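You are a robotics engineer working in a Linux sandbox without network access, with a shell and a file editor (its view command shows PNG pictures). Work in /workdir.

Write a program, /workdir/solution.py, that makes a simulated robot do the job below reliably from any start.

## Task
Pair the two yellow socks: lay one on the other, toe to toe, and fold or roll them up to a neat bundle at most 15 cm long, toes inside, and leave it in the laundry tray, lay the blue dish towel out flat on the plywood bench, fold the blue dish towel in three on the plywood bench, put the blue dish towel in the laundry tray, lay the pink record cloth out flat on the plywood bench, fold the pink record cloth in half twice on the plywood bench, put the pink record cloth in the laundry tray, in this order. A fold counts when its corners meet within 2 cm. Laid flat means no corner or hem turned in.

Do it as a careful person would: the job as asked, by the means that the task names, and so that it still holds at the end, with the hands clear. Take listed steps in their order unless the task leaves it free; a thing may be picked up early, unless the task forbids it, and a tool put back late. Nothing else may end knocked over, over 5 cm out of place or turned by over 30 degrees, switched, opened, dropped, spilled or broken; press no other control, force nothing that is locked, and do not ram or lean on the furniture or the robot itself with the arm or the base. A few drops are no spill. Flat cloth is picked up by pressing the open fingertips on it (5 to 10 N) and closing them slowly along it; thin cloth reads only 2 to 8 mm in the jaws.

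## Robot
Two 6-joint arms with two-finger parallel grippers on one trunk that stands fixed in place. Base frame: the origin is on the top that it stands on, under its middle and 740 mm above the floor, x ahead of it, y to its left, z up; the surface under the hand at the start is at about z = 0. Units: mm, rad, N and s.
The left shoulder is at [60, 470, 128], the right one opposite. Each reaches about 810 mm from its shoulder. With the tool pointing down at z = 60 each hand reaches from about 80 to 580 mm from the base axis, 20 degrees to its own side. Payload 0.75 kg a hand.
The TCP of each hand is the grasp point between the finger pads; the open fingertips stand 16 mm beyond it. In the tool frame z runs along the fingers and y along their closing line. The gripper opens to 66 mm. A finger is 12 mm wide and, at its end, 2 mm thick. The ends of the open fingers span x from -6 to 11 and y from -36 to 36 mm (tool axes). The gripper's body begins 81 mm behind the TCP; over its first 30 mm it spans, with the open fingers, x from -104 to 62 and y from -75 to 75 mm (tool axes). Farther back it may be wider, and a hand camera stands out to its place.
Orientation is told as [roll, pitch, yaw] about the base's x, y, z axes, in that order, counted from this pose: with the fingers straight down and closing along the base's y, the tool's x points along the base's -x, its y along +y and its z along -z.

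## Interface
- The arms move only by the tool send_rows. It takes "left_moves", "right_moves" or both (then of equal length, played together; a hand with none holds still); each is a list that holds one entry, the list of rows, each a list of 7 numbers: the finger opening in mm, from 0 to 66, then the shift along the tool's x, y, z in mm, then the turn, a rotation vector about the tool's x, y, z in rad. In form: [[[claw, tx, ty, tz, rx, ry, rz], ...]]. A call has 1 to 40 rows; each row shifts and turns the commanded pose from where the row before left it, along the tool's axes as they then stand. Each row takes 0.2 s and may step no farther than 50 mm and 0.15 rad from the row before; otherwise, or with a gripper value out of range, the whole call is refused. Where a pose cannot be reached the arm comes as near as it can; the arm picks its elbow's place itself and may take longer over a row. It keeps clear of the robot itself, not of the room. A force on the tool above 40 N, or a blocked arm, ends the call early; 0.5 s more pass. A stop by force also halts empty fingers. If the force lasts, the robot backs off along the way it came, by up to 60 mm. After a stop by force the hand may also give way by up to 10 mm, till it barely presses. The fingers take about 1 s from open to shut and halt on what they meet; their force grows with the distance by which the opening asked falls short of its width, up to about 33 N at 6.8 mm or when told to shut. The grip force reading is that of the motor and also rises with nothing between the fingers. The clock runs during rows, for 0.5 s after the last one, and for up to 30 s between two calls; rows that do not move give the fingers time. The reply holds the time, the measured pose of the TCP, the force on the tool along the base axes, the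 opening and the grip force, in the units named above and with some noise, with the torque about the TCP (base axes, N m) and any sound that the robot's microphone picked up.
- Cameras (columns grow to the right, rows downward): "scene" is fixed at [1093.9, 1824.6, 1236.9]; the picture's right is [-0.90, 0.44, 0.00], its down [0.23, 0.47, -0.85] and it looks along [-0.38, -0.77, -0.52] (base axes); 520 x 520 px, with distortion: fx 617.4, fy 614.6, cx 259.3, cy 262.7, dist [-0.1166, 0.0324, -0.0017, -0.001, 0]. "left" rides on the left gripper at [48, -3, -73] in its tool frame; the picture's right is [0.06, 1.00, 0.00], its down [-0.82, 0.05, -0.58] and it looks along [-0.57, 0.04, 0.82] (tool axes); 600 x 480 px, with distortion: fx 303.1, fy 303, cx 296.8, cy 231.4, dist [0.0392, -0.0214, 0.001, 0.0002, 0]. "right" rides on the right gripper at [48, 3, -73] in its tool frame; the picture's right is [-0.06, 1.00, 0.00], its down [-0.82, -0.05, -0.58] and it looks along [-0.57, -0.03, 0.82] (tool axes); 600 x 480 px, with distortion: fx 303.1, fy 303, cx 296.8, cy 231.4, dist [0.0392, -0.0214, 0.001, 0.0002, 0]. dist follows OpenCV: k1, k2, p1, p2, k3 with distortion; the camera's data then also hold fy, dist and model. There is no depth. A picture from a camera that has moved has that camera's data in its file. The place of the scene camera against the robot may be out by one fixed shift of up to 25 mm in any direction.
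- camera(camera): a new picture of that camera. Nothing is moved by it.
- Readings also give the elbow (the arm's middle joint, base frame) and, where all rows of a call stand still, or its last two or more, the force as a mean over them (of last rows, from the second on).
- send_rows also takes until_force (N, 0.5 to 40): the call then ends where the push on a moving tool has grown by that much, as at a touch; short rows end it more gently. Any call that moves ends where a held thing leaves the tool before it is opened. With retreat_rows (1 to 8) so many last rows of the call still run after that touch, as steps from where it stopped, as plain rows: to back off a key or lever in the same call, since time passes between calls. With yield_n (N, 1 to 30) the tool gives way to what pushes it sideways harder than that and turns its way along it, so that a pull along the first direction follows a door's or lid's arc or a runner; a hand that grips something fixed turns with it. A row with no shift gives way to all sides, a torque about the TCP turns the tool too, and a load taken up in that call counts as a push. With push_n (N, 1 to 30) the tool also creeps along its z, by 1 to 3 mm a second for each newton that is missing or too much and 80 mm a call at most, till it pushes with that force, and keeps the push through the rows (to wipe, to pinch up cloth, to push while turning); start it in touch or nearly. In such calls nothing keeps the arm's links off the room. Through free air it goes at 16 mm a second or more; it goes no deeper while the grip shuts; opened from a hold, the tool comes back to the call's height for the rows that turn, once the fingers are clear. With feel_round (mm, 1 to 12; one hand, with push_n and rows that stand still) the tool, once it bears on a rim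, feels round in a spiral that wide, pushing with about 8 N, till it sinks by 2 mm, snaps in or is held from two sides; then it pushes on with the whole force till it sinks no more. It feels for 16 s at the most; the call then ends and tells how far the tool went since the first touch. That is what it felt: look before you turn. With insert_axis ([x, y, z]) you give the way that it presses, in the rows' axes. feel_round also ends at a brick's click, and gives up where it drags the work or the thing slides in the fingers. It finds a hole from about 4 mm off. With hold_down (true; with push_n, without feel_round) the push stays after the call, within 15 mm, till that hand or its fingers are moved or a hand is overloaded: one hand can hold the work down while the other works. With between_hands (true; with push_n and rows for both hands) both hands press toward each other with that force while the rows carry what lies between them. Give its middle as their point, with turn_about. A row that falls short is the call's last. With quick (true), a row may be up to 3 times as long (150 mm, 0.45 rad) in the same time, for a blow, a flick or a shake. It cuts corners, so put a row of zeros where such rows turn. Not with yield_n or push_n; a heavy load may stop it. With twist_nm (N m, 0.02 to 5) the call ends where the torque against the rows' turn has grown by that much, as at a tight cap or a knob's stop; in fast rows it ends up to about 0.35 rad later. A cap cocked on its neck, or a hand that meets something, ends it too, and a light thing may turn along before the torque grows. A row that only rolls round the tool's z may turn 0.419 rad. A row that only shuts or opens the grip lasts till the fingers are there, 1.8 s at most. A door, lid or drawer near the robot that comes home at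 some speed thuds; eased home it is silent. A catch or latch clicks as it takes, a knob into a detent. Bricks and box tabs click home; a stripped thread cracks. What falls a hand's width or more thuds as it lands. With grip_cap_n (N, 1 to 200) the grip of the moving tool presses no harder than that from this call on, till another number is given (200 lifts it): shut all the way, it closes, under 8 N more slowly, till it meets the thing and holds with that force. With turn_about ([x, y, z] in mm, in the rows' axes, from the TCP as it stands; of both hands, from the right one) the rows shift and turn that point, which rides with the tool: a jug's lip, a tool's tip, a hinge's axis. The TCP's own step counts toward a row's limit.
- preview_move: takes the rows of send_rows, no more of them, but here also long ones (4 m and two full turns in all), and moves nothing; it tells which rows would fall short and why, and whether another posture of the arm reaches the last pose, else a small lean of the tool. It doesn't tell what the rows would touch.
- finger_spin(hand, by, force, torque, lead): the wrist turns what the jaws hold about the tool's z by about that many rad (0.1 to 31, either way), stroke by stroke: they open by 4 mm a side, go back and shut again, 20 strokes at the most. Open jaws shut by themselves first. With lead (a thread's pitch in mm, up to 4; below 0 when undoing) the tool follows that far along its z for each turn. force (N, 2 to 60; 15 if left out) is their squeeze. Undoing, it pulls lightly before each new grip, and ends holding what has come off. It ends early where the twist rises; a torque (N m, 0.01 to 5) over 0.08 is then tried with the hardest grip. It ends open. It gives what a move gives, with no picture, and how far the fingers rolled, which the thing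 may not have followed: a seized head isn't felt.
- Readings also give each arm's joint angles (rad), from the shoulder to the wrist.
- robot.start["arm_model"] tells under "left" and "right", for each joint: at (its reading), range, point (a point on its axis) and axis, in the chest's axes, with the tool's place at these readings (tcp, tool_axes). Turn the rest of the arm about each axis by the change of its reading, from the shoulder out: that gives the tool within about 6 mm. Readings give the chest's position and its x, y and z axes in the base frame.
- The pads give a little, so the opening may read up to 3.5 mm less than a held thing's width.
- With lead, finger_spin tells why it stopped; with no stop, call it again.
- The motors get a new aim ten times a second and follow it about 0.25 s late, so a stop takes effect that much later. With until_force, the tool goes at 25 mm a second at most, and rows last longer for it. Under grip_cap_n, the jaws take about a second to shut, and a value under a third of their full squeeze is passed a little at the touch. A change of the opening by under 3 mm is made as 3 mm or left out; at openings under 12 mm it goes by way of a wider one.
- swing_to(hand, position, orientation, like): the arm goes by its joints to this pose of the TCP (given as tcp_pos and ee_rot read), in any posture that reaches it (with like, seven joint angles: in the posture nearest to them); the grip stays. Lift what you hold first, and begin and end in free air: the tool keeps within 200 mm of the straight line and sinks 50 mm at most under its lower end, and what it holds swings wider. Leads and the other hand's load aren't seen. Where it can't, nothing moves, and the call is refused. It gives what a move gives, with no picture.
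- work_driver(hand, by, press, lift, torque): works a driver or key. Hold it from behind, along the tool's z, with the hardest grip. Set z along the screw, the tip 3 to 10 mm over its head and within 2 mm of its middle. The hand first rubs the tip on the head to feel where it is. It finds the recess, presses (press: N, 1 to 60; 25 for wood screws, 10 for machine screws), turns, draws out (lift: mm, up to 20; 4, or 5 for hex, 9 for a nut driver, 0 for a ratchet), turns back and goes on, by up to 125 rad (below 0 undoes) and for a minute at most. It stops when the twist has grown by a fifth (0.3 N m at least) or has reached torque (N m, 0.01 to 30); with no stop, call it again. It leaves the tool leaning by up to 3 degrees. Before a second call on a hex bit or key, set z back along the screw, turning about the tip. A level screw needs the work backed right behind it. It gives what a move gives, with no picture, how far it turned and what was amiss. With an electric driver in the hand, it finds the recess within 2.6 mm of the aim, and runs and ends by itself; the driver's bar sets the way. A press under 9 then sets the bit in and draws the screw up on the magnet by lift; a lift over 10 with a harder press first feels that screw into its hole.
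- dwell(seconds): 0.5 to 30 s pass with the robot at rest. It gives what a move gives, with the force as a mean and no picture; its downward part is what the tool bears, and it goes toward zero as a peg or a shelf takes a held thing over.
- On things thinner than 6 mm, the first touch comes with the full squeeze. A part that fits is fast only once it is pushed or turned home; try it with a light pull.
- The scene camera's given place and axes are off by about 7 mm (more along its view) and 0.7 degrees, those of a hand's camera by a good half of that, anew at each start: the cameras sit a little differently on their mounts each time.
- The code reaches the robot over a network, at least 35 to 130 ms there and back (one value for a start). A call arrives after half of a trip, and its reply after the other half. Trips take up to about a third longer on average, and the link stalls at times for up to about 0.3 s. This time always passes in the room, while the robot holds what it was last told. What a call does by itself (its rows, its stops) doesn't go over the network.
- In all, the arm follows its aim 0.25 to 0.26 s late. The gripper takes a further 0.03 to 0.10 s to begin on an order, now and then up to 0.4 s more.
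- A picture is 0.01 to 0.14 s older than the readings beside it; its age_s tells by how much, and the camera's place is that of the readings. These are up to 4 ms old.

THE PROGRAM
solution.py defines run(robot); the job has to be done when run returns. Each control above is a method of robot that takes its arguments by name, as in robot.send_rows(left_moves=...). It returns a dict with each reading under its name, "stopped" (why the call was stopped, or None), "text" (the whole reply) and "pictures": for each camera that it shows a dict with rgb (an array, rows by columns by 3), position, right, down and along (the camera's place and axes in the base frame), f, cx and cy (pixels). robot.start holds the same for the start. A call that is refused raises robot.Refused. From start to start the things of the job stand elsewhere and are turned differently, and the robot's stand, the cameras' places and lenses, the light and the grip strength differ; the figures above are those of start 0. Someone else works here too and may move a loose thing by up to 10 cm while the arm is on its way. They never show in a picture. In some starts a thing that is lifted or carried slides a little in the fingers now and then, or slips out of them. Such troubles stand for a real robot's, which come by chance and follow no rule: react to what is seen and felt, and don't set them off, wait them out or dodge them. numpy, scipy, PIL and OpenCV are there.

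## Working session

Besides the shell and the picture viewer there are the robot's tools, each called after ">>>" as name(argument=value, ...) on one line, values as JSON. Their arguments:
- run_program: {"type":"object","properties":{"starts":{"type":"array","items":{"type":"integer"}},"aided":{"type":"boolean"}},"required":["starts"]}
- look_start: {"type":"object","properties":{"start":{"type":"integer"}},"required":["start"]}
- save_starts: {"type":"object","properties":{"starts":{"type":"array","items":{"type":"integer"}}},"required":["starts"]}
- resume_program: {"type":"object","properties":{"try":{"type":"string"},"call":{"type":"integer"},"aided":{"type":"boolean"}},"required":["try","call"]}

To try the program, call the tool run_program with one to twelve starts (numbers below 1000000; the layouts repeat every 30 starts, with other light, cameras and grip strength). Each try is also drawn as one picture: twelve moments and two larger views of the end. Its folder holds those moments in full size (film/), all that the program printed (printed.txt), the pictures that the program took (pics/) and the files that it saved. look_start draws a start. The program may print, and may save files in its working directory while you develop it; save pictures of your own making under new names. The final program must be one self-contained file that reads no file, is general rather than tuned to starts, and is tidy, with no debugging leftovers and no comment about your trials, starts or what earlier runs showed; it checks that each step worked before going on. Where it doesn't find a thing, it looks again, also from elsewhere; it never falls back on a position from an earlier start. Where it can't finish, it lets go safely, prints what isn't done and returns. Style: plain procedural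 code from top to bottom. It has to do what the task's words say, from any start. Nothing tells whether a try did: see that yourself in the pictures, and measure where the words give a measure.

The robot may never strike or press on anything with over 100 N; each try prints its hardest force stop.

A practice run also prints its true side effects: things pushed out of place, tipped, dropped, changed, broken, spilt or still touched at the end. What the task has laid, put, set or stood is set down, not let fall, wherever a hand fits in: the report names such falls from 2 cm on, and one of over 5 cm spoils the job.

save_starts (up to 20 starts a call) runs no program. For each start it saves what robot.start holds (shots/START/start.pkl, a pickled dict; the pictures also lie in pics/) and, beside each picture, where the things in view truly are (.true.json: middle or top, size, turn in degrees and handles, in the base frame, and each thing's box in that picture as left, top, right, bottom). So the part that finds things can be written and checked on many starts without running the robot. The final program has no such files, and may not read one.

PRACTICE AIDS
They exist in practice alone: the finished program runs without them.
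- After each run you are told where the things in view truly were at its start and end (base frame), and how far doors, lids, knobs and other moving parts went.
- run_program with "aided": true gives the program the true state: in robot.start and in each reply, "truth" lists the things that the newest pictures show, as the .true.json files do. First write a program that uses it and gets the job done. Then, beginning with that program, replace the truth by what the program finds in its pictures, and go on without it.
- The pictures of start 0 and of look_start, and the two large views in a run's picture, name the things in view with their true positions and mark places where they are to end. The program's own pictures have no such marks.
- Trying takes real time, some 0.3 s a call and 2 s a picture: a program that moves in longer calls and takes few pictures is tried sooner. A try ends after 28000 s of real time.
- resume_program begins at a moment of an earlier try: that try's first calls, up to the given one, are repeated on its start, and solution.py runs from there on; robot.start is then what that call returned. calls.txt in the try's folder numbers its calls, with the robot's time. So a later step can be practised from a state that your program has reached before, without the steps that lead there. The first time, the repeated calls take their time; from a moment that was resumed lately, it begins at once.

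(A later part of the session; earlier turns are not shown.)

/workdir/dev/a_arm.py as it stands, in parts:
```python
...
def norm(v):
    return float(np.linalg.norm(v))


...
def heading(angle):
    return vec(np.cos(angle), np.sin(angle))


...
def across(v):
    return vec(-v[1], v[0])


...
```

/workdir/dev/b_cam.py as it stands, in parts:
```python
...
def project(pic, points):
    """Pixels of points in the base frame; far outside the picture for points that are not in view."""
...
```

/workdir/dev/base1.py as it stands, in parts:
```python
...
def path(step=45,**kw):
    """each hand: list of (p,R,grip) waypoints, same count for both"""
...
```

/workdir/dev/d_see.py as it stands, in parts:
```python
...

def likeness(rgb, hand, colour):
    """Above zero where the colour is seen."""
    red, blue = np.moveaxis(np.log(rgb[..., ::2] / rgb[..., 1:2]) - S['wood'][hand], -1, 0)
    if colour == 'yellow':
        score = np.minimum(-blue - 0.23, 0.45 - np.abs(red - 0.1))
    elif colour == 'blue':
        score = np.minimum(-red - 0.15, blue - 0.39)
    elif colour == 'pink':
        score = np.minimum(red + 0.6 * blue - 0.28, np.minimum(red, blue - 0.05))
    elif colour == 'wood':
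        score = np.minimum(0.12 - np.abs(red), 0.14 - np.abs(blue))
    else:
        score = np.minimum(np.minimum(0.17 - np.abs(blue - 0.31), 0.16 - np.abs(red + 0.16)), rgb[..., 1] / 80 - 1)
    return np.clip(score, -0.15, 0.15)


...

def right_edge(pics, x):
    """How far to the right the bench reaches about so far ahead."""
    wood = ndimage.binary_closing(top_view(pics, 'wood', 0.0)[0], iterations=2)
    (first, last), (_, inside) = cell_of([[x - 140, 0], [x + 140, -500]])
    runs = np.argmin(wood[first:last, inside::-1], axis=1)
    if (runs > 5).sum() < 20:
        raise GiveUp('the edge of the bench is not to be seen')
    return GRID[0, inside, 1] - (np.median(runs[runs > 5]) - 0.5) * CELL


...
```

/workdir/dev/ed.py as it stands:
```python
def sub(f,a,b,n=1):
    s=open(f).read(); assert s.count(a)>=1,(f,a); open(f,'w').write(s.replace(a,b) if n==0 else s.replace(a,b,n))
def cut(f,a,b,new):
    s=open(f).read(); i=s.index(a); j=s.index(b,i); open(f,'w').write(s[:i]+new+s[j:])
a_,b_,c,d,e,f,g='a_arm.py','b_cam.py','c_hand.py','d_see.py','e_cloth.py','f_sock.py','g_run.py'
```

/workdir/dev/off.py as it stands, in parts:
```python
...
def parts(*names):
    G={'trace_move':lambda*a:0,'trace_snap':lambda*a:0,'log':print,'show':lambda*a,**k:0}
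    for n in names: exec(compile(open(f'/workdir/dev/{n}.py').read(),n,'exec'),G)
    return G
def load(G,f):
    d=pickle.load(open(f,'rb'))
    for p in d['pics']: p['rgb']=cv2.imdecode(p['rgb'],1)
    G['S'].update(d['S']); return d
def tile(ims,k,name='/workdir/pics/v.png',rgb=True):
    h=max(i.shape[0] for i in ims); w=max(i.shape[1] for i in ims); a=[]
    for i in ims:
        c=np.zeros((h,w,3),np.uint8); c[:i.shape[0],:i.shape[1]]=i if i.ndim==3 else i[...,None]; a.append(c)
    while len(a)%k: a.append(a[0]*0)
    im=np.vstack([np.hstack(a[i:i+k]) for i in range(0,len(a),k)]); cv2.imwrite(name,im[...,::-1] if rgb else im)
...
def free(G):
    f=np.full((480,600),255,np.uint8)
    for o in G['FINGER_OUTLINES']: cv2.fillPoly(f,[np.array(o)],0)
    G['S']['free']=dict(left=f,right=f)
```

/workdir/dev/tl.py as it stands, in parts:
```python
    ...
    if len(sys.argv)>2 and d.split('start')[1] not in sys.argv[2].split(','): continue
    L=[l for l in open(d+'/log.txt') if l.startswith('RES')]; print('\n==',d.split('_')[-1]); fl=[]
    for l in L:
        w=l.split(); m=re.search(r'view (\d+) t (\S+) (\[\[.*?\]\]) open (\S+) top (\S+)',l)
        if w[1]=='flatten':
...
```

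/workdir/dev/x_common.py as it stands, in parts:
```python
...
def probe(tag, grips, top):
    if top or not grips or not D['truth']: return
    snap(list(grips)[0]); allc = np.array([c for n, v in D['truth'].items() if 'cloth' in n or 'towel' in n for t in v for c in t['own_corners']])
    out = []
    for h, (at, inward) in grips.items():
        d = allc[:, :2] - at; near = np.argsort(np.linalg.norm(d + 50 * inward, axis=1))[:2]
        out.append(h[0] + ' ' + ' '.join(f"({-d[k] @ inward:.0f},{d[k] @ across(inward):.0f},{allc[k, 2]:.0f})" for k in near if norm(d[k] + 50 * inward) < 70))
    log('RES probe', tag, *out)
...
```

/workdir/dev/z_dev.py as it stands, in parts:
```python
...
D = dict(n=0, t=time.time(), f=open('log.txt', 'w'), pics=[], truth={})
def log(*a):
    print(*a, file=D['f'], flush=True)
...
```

View /workdir/pics/v.png

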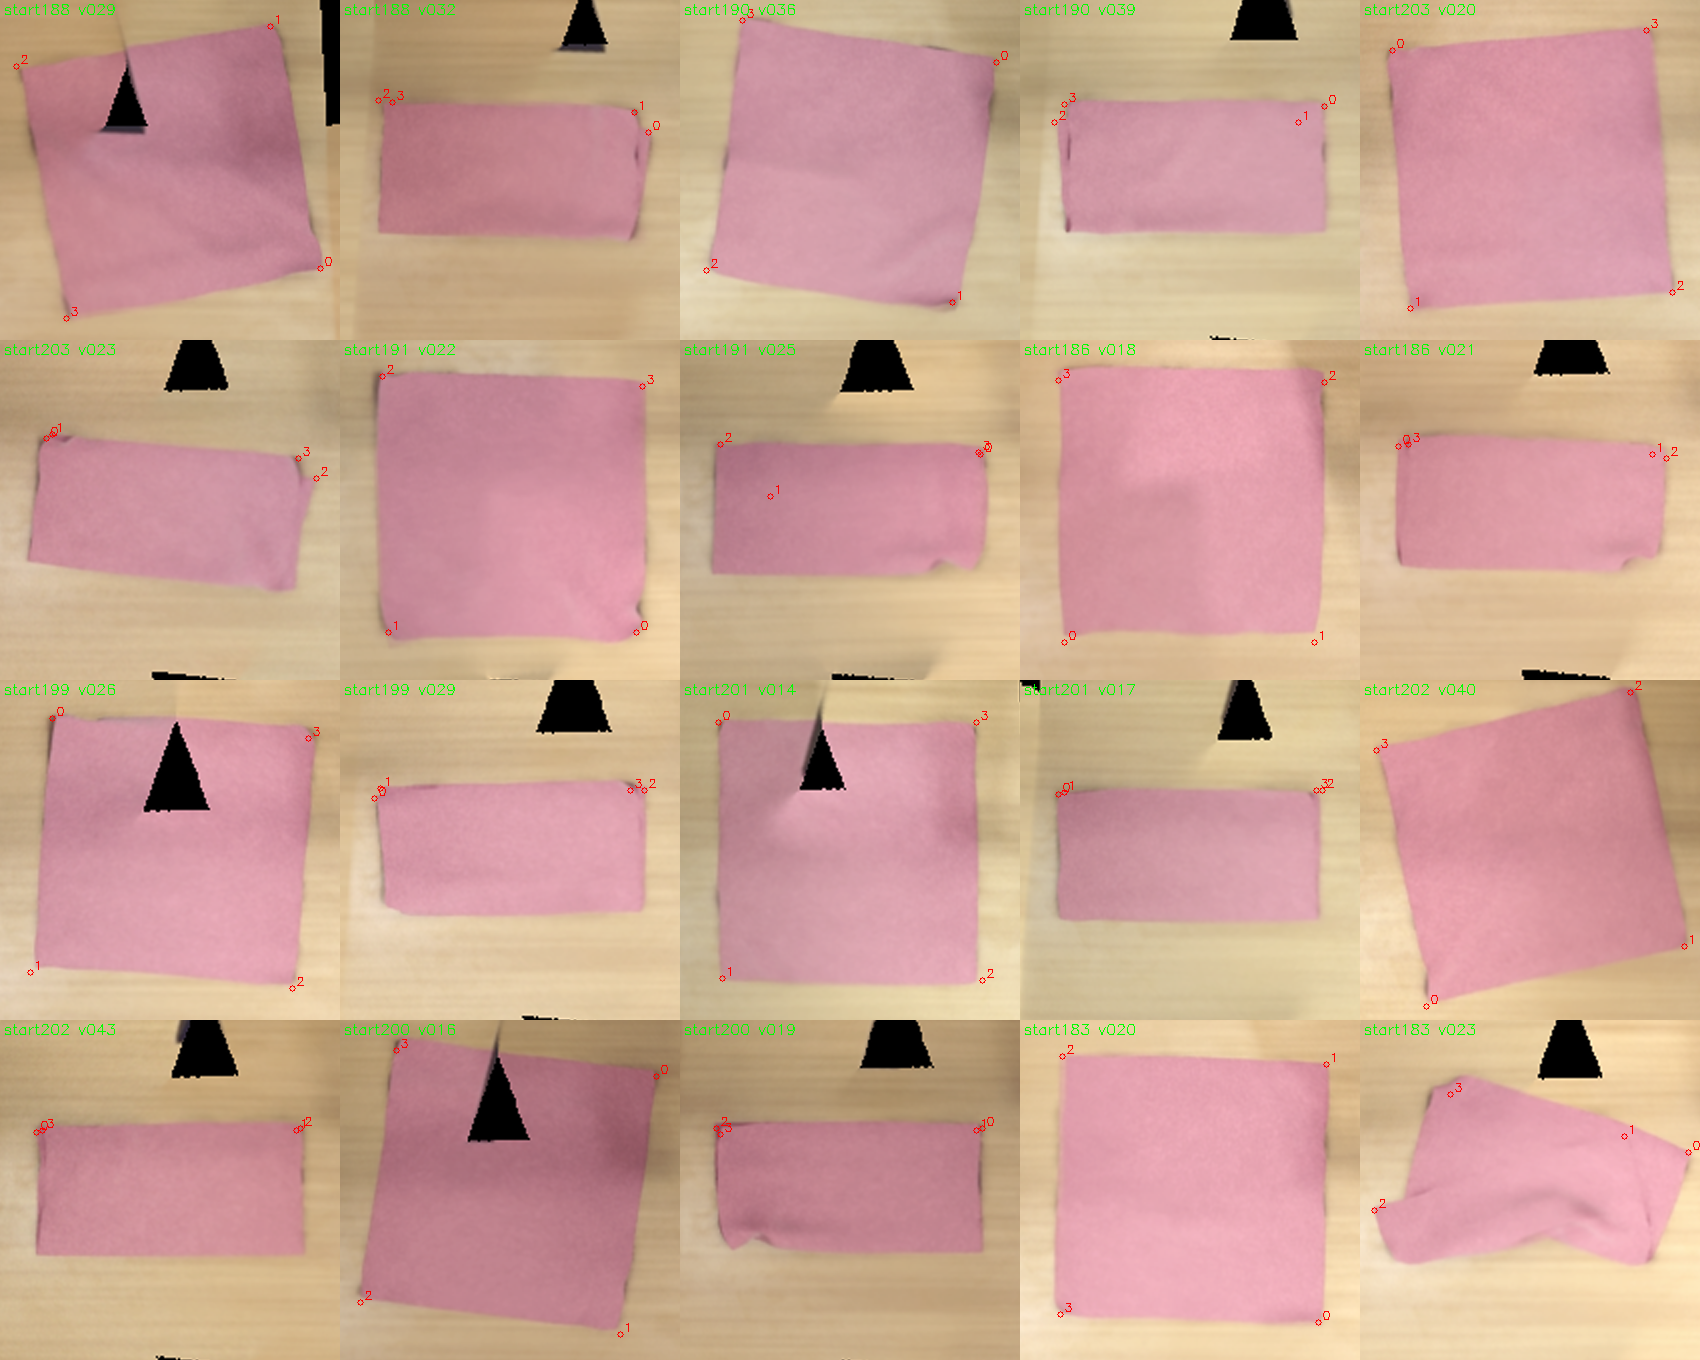

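```bash
cd /workdir/dev; cat > cu.py <<'E'
import sys,glob,re,pickle; sys.path.insert(0,'/workdir/dev')
from off import *
from scipy import ndimage
G=parts('a_arm','b_cam','d_see'); ims=[]
for d in sorted(glob.glob('/workdir/runs/039_start*')+glob.glob('/workdir/runs/038_start*')):
    for l in open(d+'/log.txt'):
        if l.startswith('RES closeup'):
            v=int(re.search(r'view (\d+)',l).group(1))
            x=load(G,glob.glob(f'{d}/v{v-1:03d}*.pkl')[0]); pic=x['pics'][0]; free(G)
            c=np.array([t for n,w in x['truth'].items() if 'pink' in n for t in w][0]['own_corners'])
            sp=max(np.linalg.norm(a-b) for a in c[:,:2] for b in c[:,:2])
            rgb=pic['rgb'].astype(np.float32)+2
            inside=(G['likeness'](cv2.GaussianBlur(rgb,(0,0),2),'left','pink')>0)
            g=np.log(rgb.sum(-1)); 
            s=1.3
            hxx,hyy,hxy=[ndimage.gaussian_filter(g,s,order=o) for o in((0,2),(2,0),(1,1))]
            ridge=np.abs(hxx+hyy)/2+np.sqrt(((hxx-hyy)/2)**2+hxy**2)
            core=ndimage.binary_erosion(inside,iterations=6)
            nz=np.median(ridge[core])
            r=np.clip(ridge/nz*32,0,255).astype(np.uint8)
            im=pic['rgb'][130:420,110:470].copy(); cv2.putText(im,'%s %.0f nz %.4f'%(d[-3:],sp,nz),(3,14),0,0.5,(0,0,255),1); ims+= [im,(r*inside)[130:420,110:470]]
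tile(ims,4)
E
python3 cu.py
```

```text
(no output)
```

View /workdir/pics/v.png

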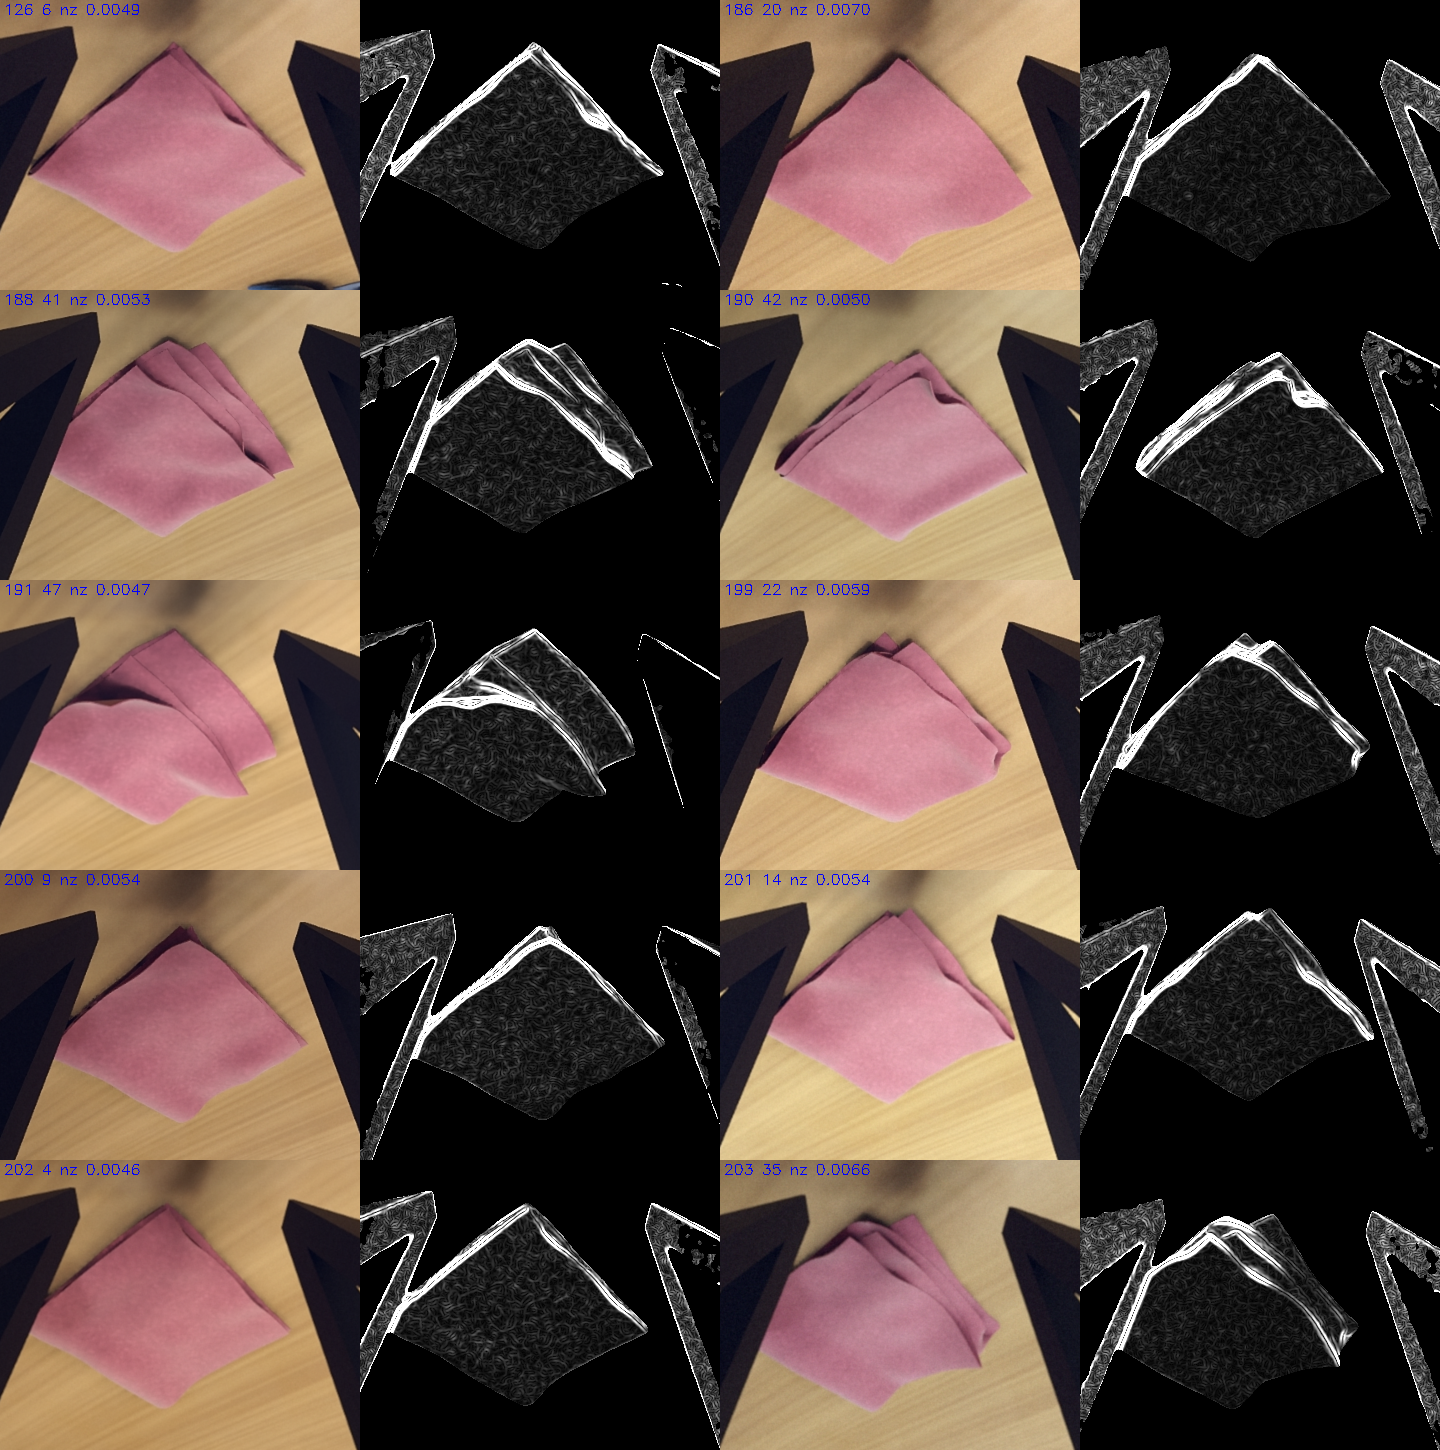

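```bash
cd /workdir/dev; mkdir -p old10; cp [a-g]_*.py old10/; python3 - <<'E'
from ed import *
sub(d,'''def right_edge(pics, x):''','''def corner_gap(pic, shape, corner, inward):
    """How far apart a close picture shows the corners of the layers at a corner of a folded cloth."""
    grey = np.log(pic['rgb'].sum(-1) + 6.0)
    xx, yy, xy = (ndimage.gaussian_filter(grey, 1.3, order) for order in ((0, 2), (2, 0), (1, 1)))
    local = np.stack(np.mgrid[-25:90, -60:61], -1).astype(float)
    u, v = project(pic, np.dstack([corner + local @ np.array([inward, across(inward)]), np.full(local.shape[:2], shape['height'])]))
    lines = cv2.remap(np.abs(xx + yy) + np.hypot(xx - yy, 2 * xy), u, v, cv2.INTER_LINEAR)
    rgb = cv2.remap(cv2.GaussianBlur(pic['rgb'].astype(np.float32), (0, 0), 1.2), u, v, cv2.INTER_LINEAR) + 2
    cloth = ndimage.binary_opening((likeness(rgb, pic['hand'], shape['colour']) > 0) & (rgb.max(-1) > 45))
    layers = ndimage.label(ndimage.binary_opening(cloth & (lines < 3 * np.median(lines[-40:, 40:-40])), iterations=2))[0]
    top = layers == np.bincount(layers[-25:, 40:-40].ravel(), minlength=2)[1:].argmax() + 1
    if not top.any():
        return np.inf
    tips = np.array([part[(part @ heading(slant)).argmin()] for part, slant in
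                     ((local[top] - [6, 0], 0), (local[cloth], -0.55), (local[cloth], 0.55))])
    D['cg'] = rgb, cloth, top, tips  #DEV
    return np.linalg.norm(tips[:, None] - tips, axis=-1).max()


def right_edge(pics, x):''')
E
cat > cu.py <<'E'
import sys,glob,re,pickle; sys.path.insert(0,'/workdir/dev')
from off import *
G=parts('a_arm','b_cam','d_see'); G['D']={}; ims=[]
for d in sorted(glob.glob('/workdir/runs/039_start*')+glob.glob('/workdir/runs/038_start*')):
    for l in open(d+'/log.txt'):
        if l.startswith('RES closeup'):
            v=int(re.search(r'view (\d+)',l).group(1))
            x=load(G,glob.glob(f'{d}/v{v-1:03d}*.pkl')[0]); pic=x['pics'][0]; free(G)
            c=np.array([t for n,w in x['truth'].items() if 'pink' in n for t in w][0]['own_corners'])
            sp=max(np.linalg.norm(a-b) for a in c[:,:2] for b in c[:,:2])
            shape=G['patches']([pic],'pink',7.0)[0]; box=G['box_of'](shape,np.array([1.,0])); inw=G['unit'](box[1,0]-box[0,1])
            gap=G['corner_gap'](pic,shape,box[0,1],inw); rgb,cloth,top,tips=G['D']['cg']
            im=np.clip(rgb*(0.5+0.25*cloth+0.35*top)[...,None],0,255).astype(np.uint8); im=cv2.resize(im,None,fx=3,fy=3,interpolation=0)
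            for t in tips: cv2.circle(im,(int((t[1]+60)*3),int((t[0]+25)*3)),4,(0,0,255),-1)
            for k in c: t=(k[:2]-box[0,1])@np.c_[inw,G['across'](inw)]; cv2.circle(im,(int((t[1]+60)*3),int((t[0]+25)*3)),4,(0,255,0),1)
            cv2.putText(im,'%s true %.0f seen %.0f'%(d[-3:],sp,gap),(3,14),0,0.5,(255,255,255),1); ims+= [im]
tile(ims,5)
E
python3 cu.py
```

```text
(no output)
```

View /workdir/pics/v.png

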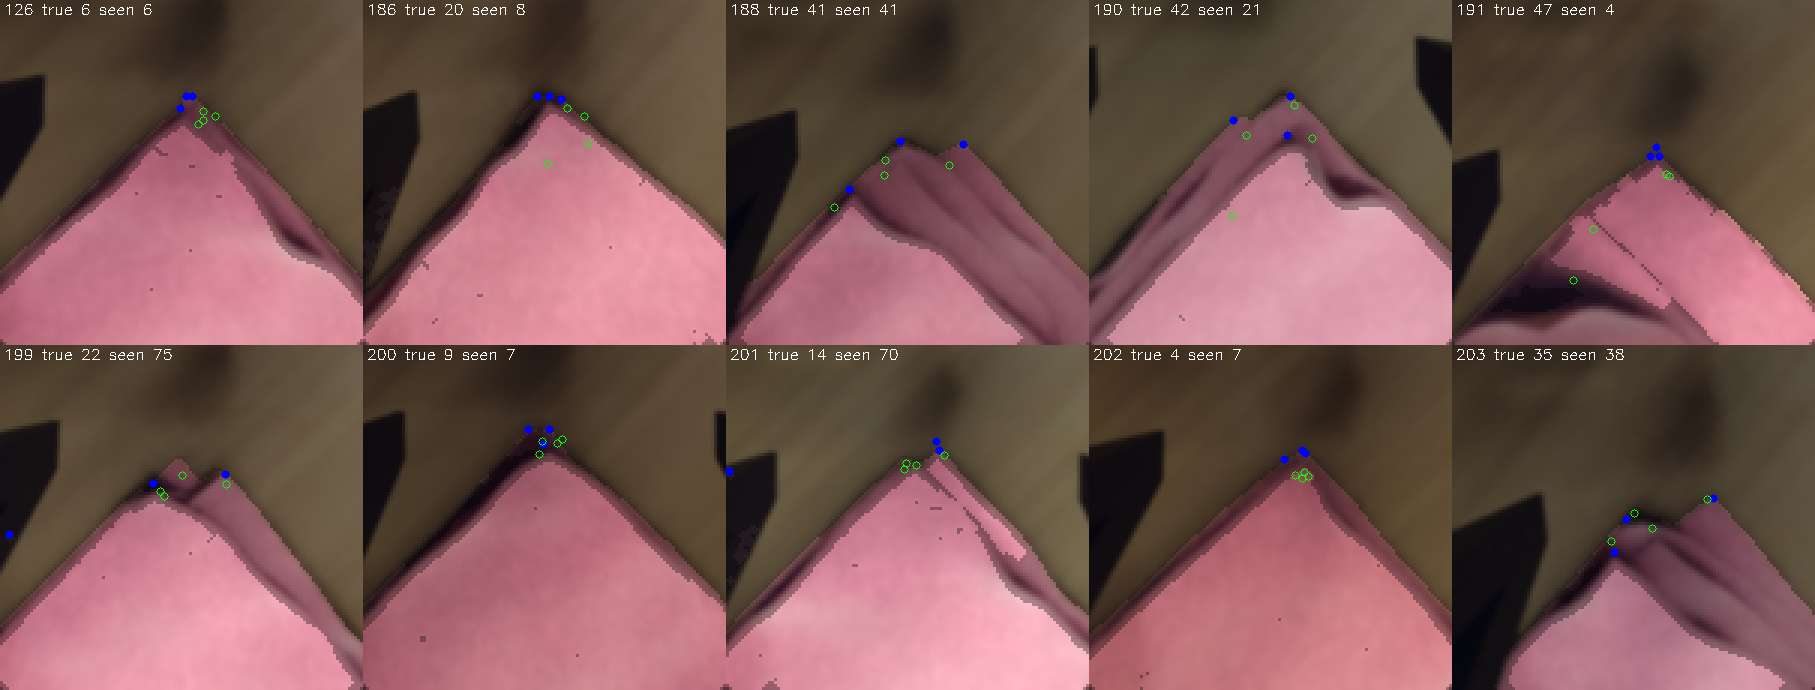

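```bash
cd /workdir/dev; python3 - <<'E'
from ed import *
cut(d,'def corner_gap(','def right_edge(','''def part_at(mask, seed):
    """The connected part of a mask that covers most of a region."""
    labels = ndimage.label(mask)[0]
    return labels == np.bincount(labels[seed], minlength=2)[1:].argmax() + 1


def corner_gap(pic, shape, corner, inward):
    """How far apart a close picture shows the corners of the layers at a corner of a folded cloth.

    Hems show as fine lines, so the top layer is what lies free of lines round the middle.
    """
    grey = np.log(pic['rgb'].sum(-1) + 6.0)
    xx, yy, xy = (ndimage.gaussian_filter(grey, 1.3, order) for order in ((0, 2), (2, 0), (1, 1)))
    local = np.stack(np.mgrid[-25:115, -60:61], -1).astype(float)
    middle = (np.abs(local - [100, 0]) < 20).all(-1)
    u, v = project(pic, np.dstack([corner + local @ np.array([inward, across(inward)]), np.full(middle.shape, shape['height'])]))
    lines = cv2.remap(cv2.GaussianBlur(np.abs(xx + yy) + np.hypot(xx - yy, 2 * xy), (0, 0), 1.5), u, v, cv2.INTER_LINEAR)
    rgb = cv2.remap(cv2.GaussianBlur(pic['rgb'].astype(np.float32), (0, 0), 1.2), u, v, cv2.INTER_LINEAR) + 2
    cloth = part_at(ndimage.binary_opening((likeness(rgb, pic['hand'], shape['colour']) > 0) & (rgb.max(-1) > 45)), middle)
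    top = part_at(ndimage.binary_opening(cloth & (lines < 2.0 * np.median(lines[middle])), iterations=3), middle)
    if not top.any():
        return np.inf
    tips = np.array([part[(part @ heading(slant)).argmin()] for part, slant in
                     ((local[top] - [7, 0], 0), (local[cloth], -0.55), (local[cloth], 0.55))])
    D['cg'] = rgb, cloth, top, tips  #DEV
    return np.linalg.norm(tips[:, None] - tips, axis=-1).max()


''')
E
python3 cu.py; cp ../pics/v.png ../pics/w.png; grep -c "passed its limit" ../runs/037_start*/log.txt ../runs/036_start*/log.txt | tr '\n' ' '; python3 - <<'E'
import sys,glob,pickle; sys.path.insert(0,'/workdir/dev')
from off import *
ims=[]
for run in ('039_start186','039_start200','039_start191'):
    fs=sorted(glob.glob(f'/workdir/runs/{run}/v*.pkl'))
    x=pickle.load(open(fs[-1],'rb'))
    for p in x['pics'][:2]: ims.append(cv2.imdecode(p['rgb'],1))
    print([ {k:v for k,v in t.items() if k in('size','mass','centre','yaw','top_z')} for n,w in x['truth'].items() if 'tray' in n for t in w])
tile(ims,3)
E
```

```text
../runs/037_start150/log.txt:0 ../runs/037_start151/log.txt:0 ../runs/037_start152/log.txt:0 ../runs/037_start154/log.txt:0 ../runs/037_start155/log.txt:0 ../runs/037_start157/log.txt:0 ../runs/037_start159/log.txt:2 ../runs/037_start162/log.txt:0 ../runs/037_start163/log.txt:0 ../runs/037_start165/log.txt:0 ../runs/037_start167/log.txt:0 ../runs/037_start168/log.txt:0 ../runs/036_start126/log.txt:0 [{'size': [314.0, 344.0], 'yaw': 85.0}, {'centre': [464.0, 410.0, 18.0], 'size': [320.0, 350.0, 35.0], 'yaw': 85.0}]
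[{'size': [314.0, 344.0], 'yaw': 87.0}, {'centre': [406.0, 445.0, 18.0], 'size': [320.0, 350.0, 35.0], 'yaw': 87.0}]
[{'size': [314.0, 344.0], 'yaw': 92.0}, {'centre': [451.0, 423.0, 18.0], 'size': [320.0, 350.0, 35.0], 'yaw': 92.0}]
```

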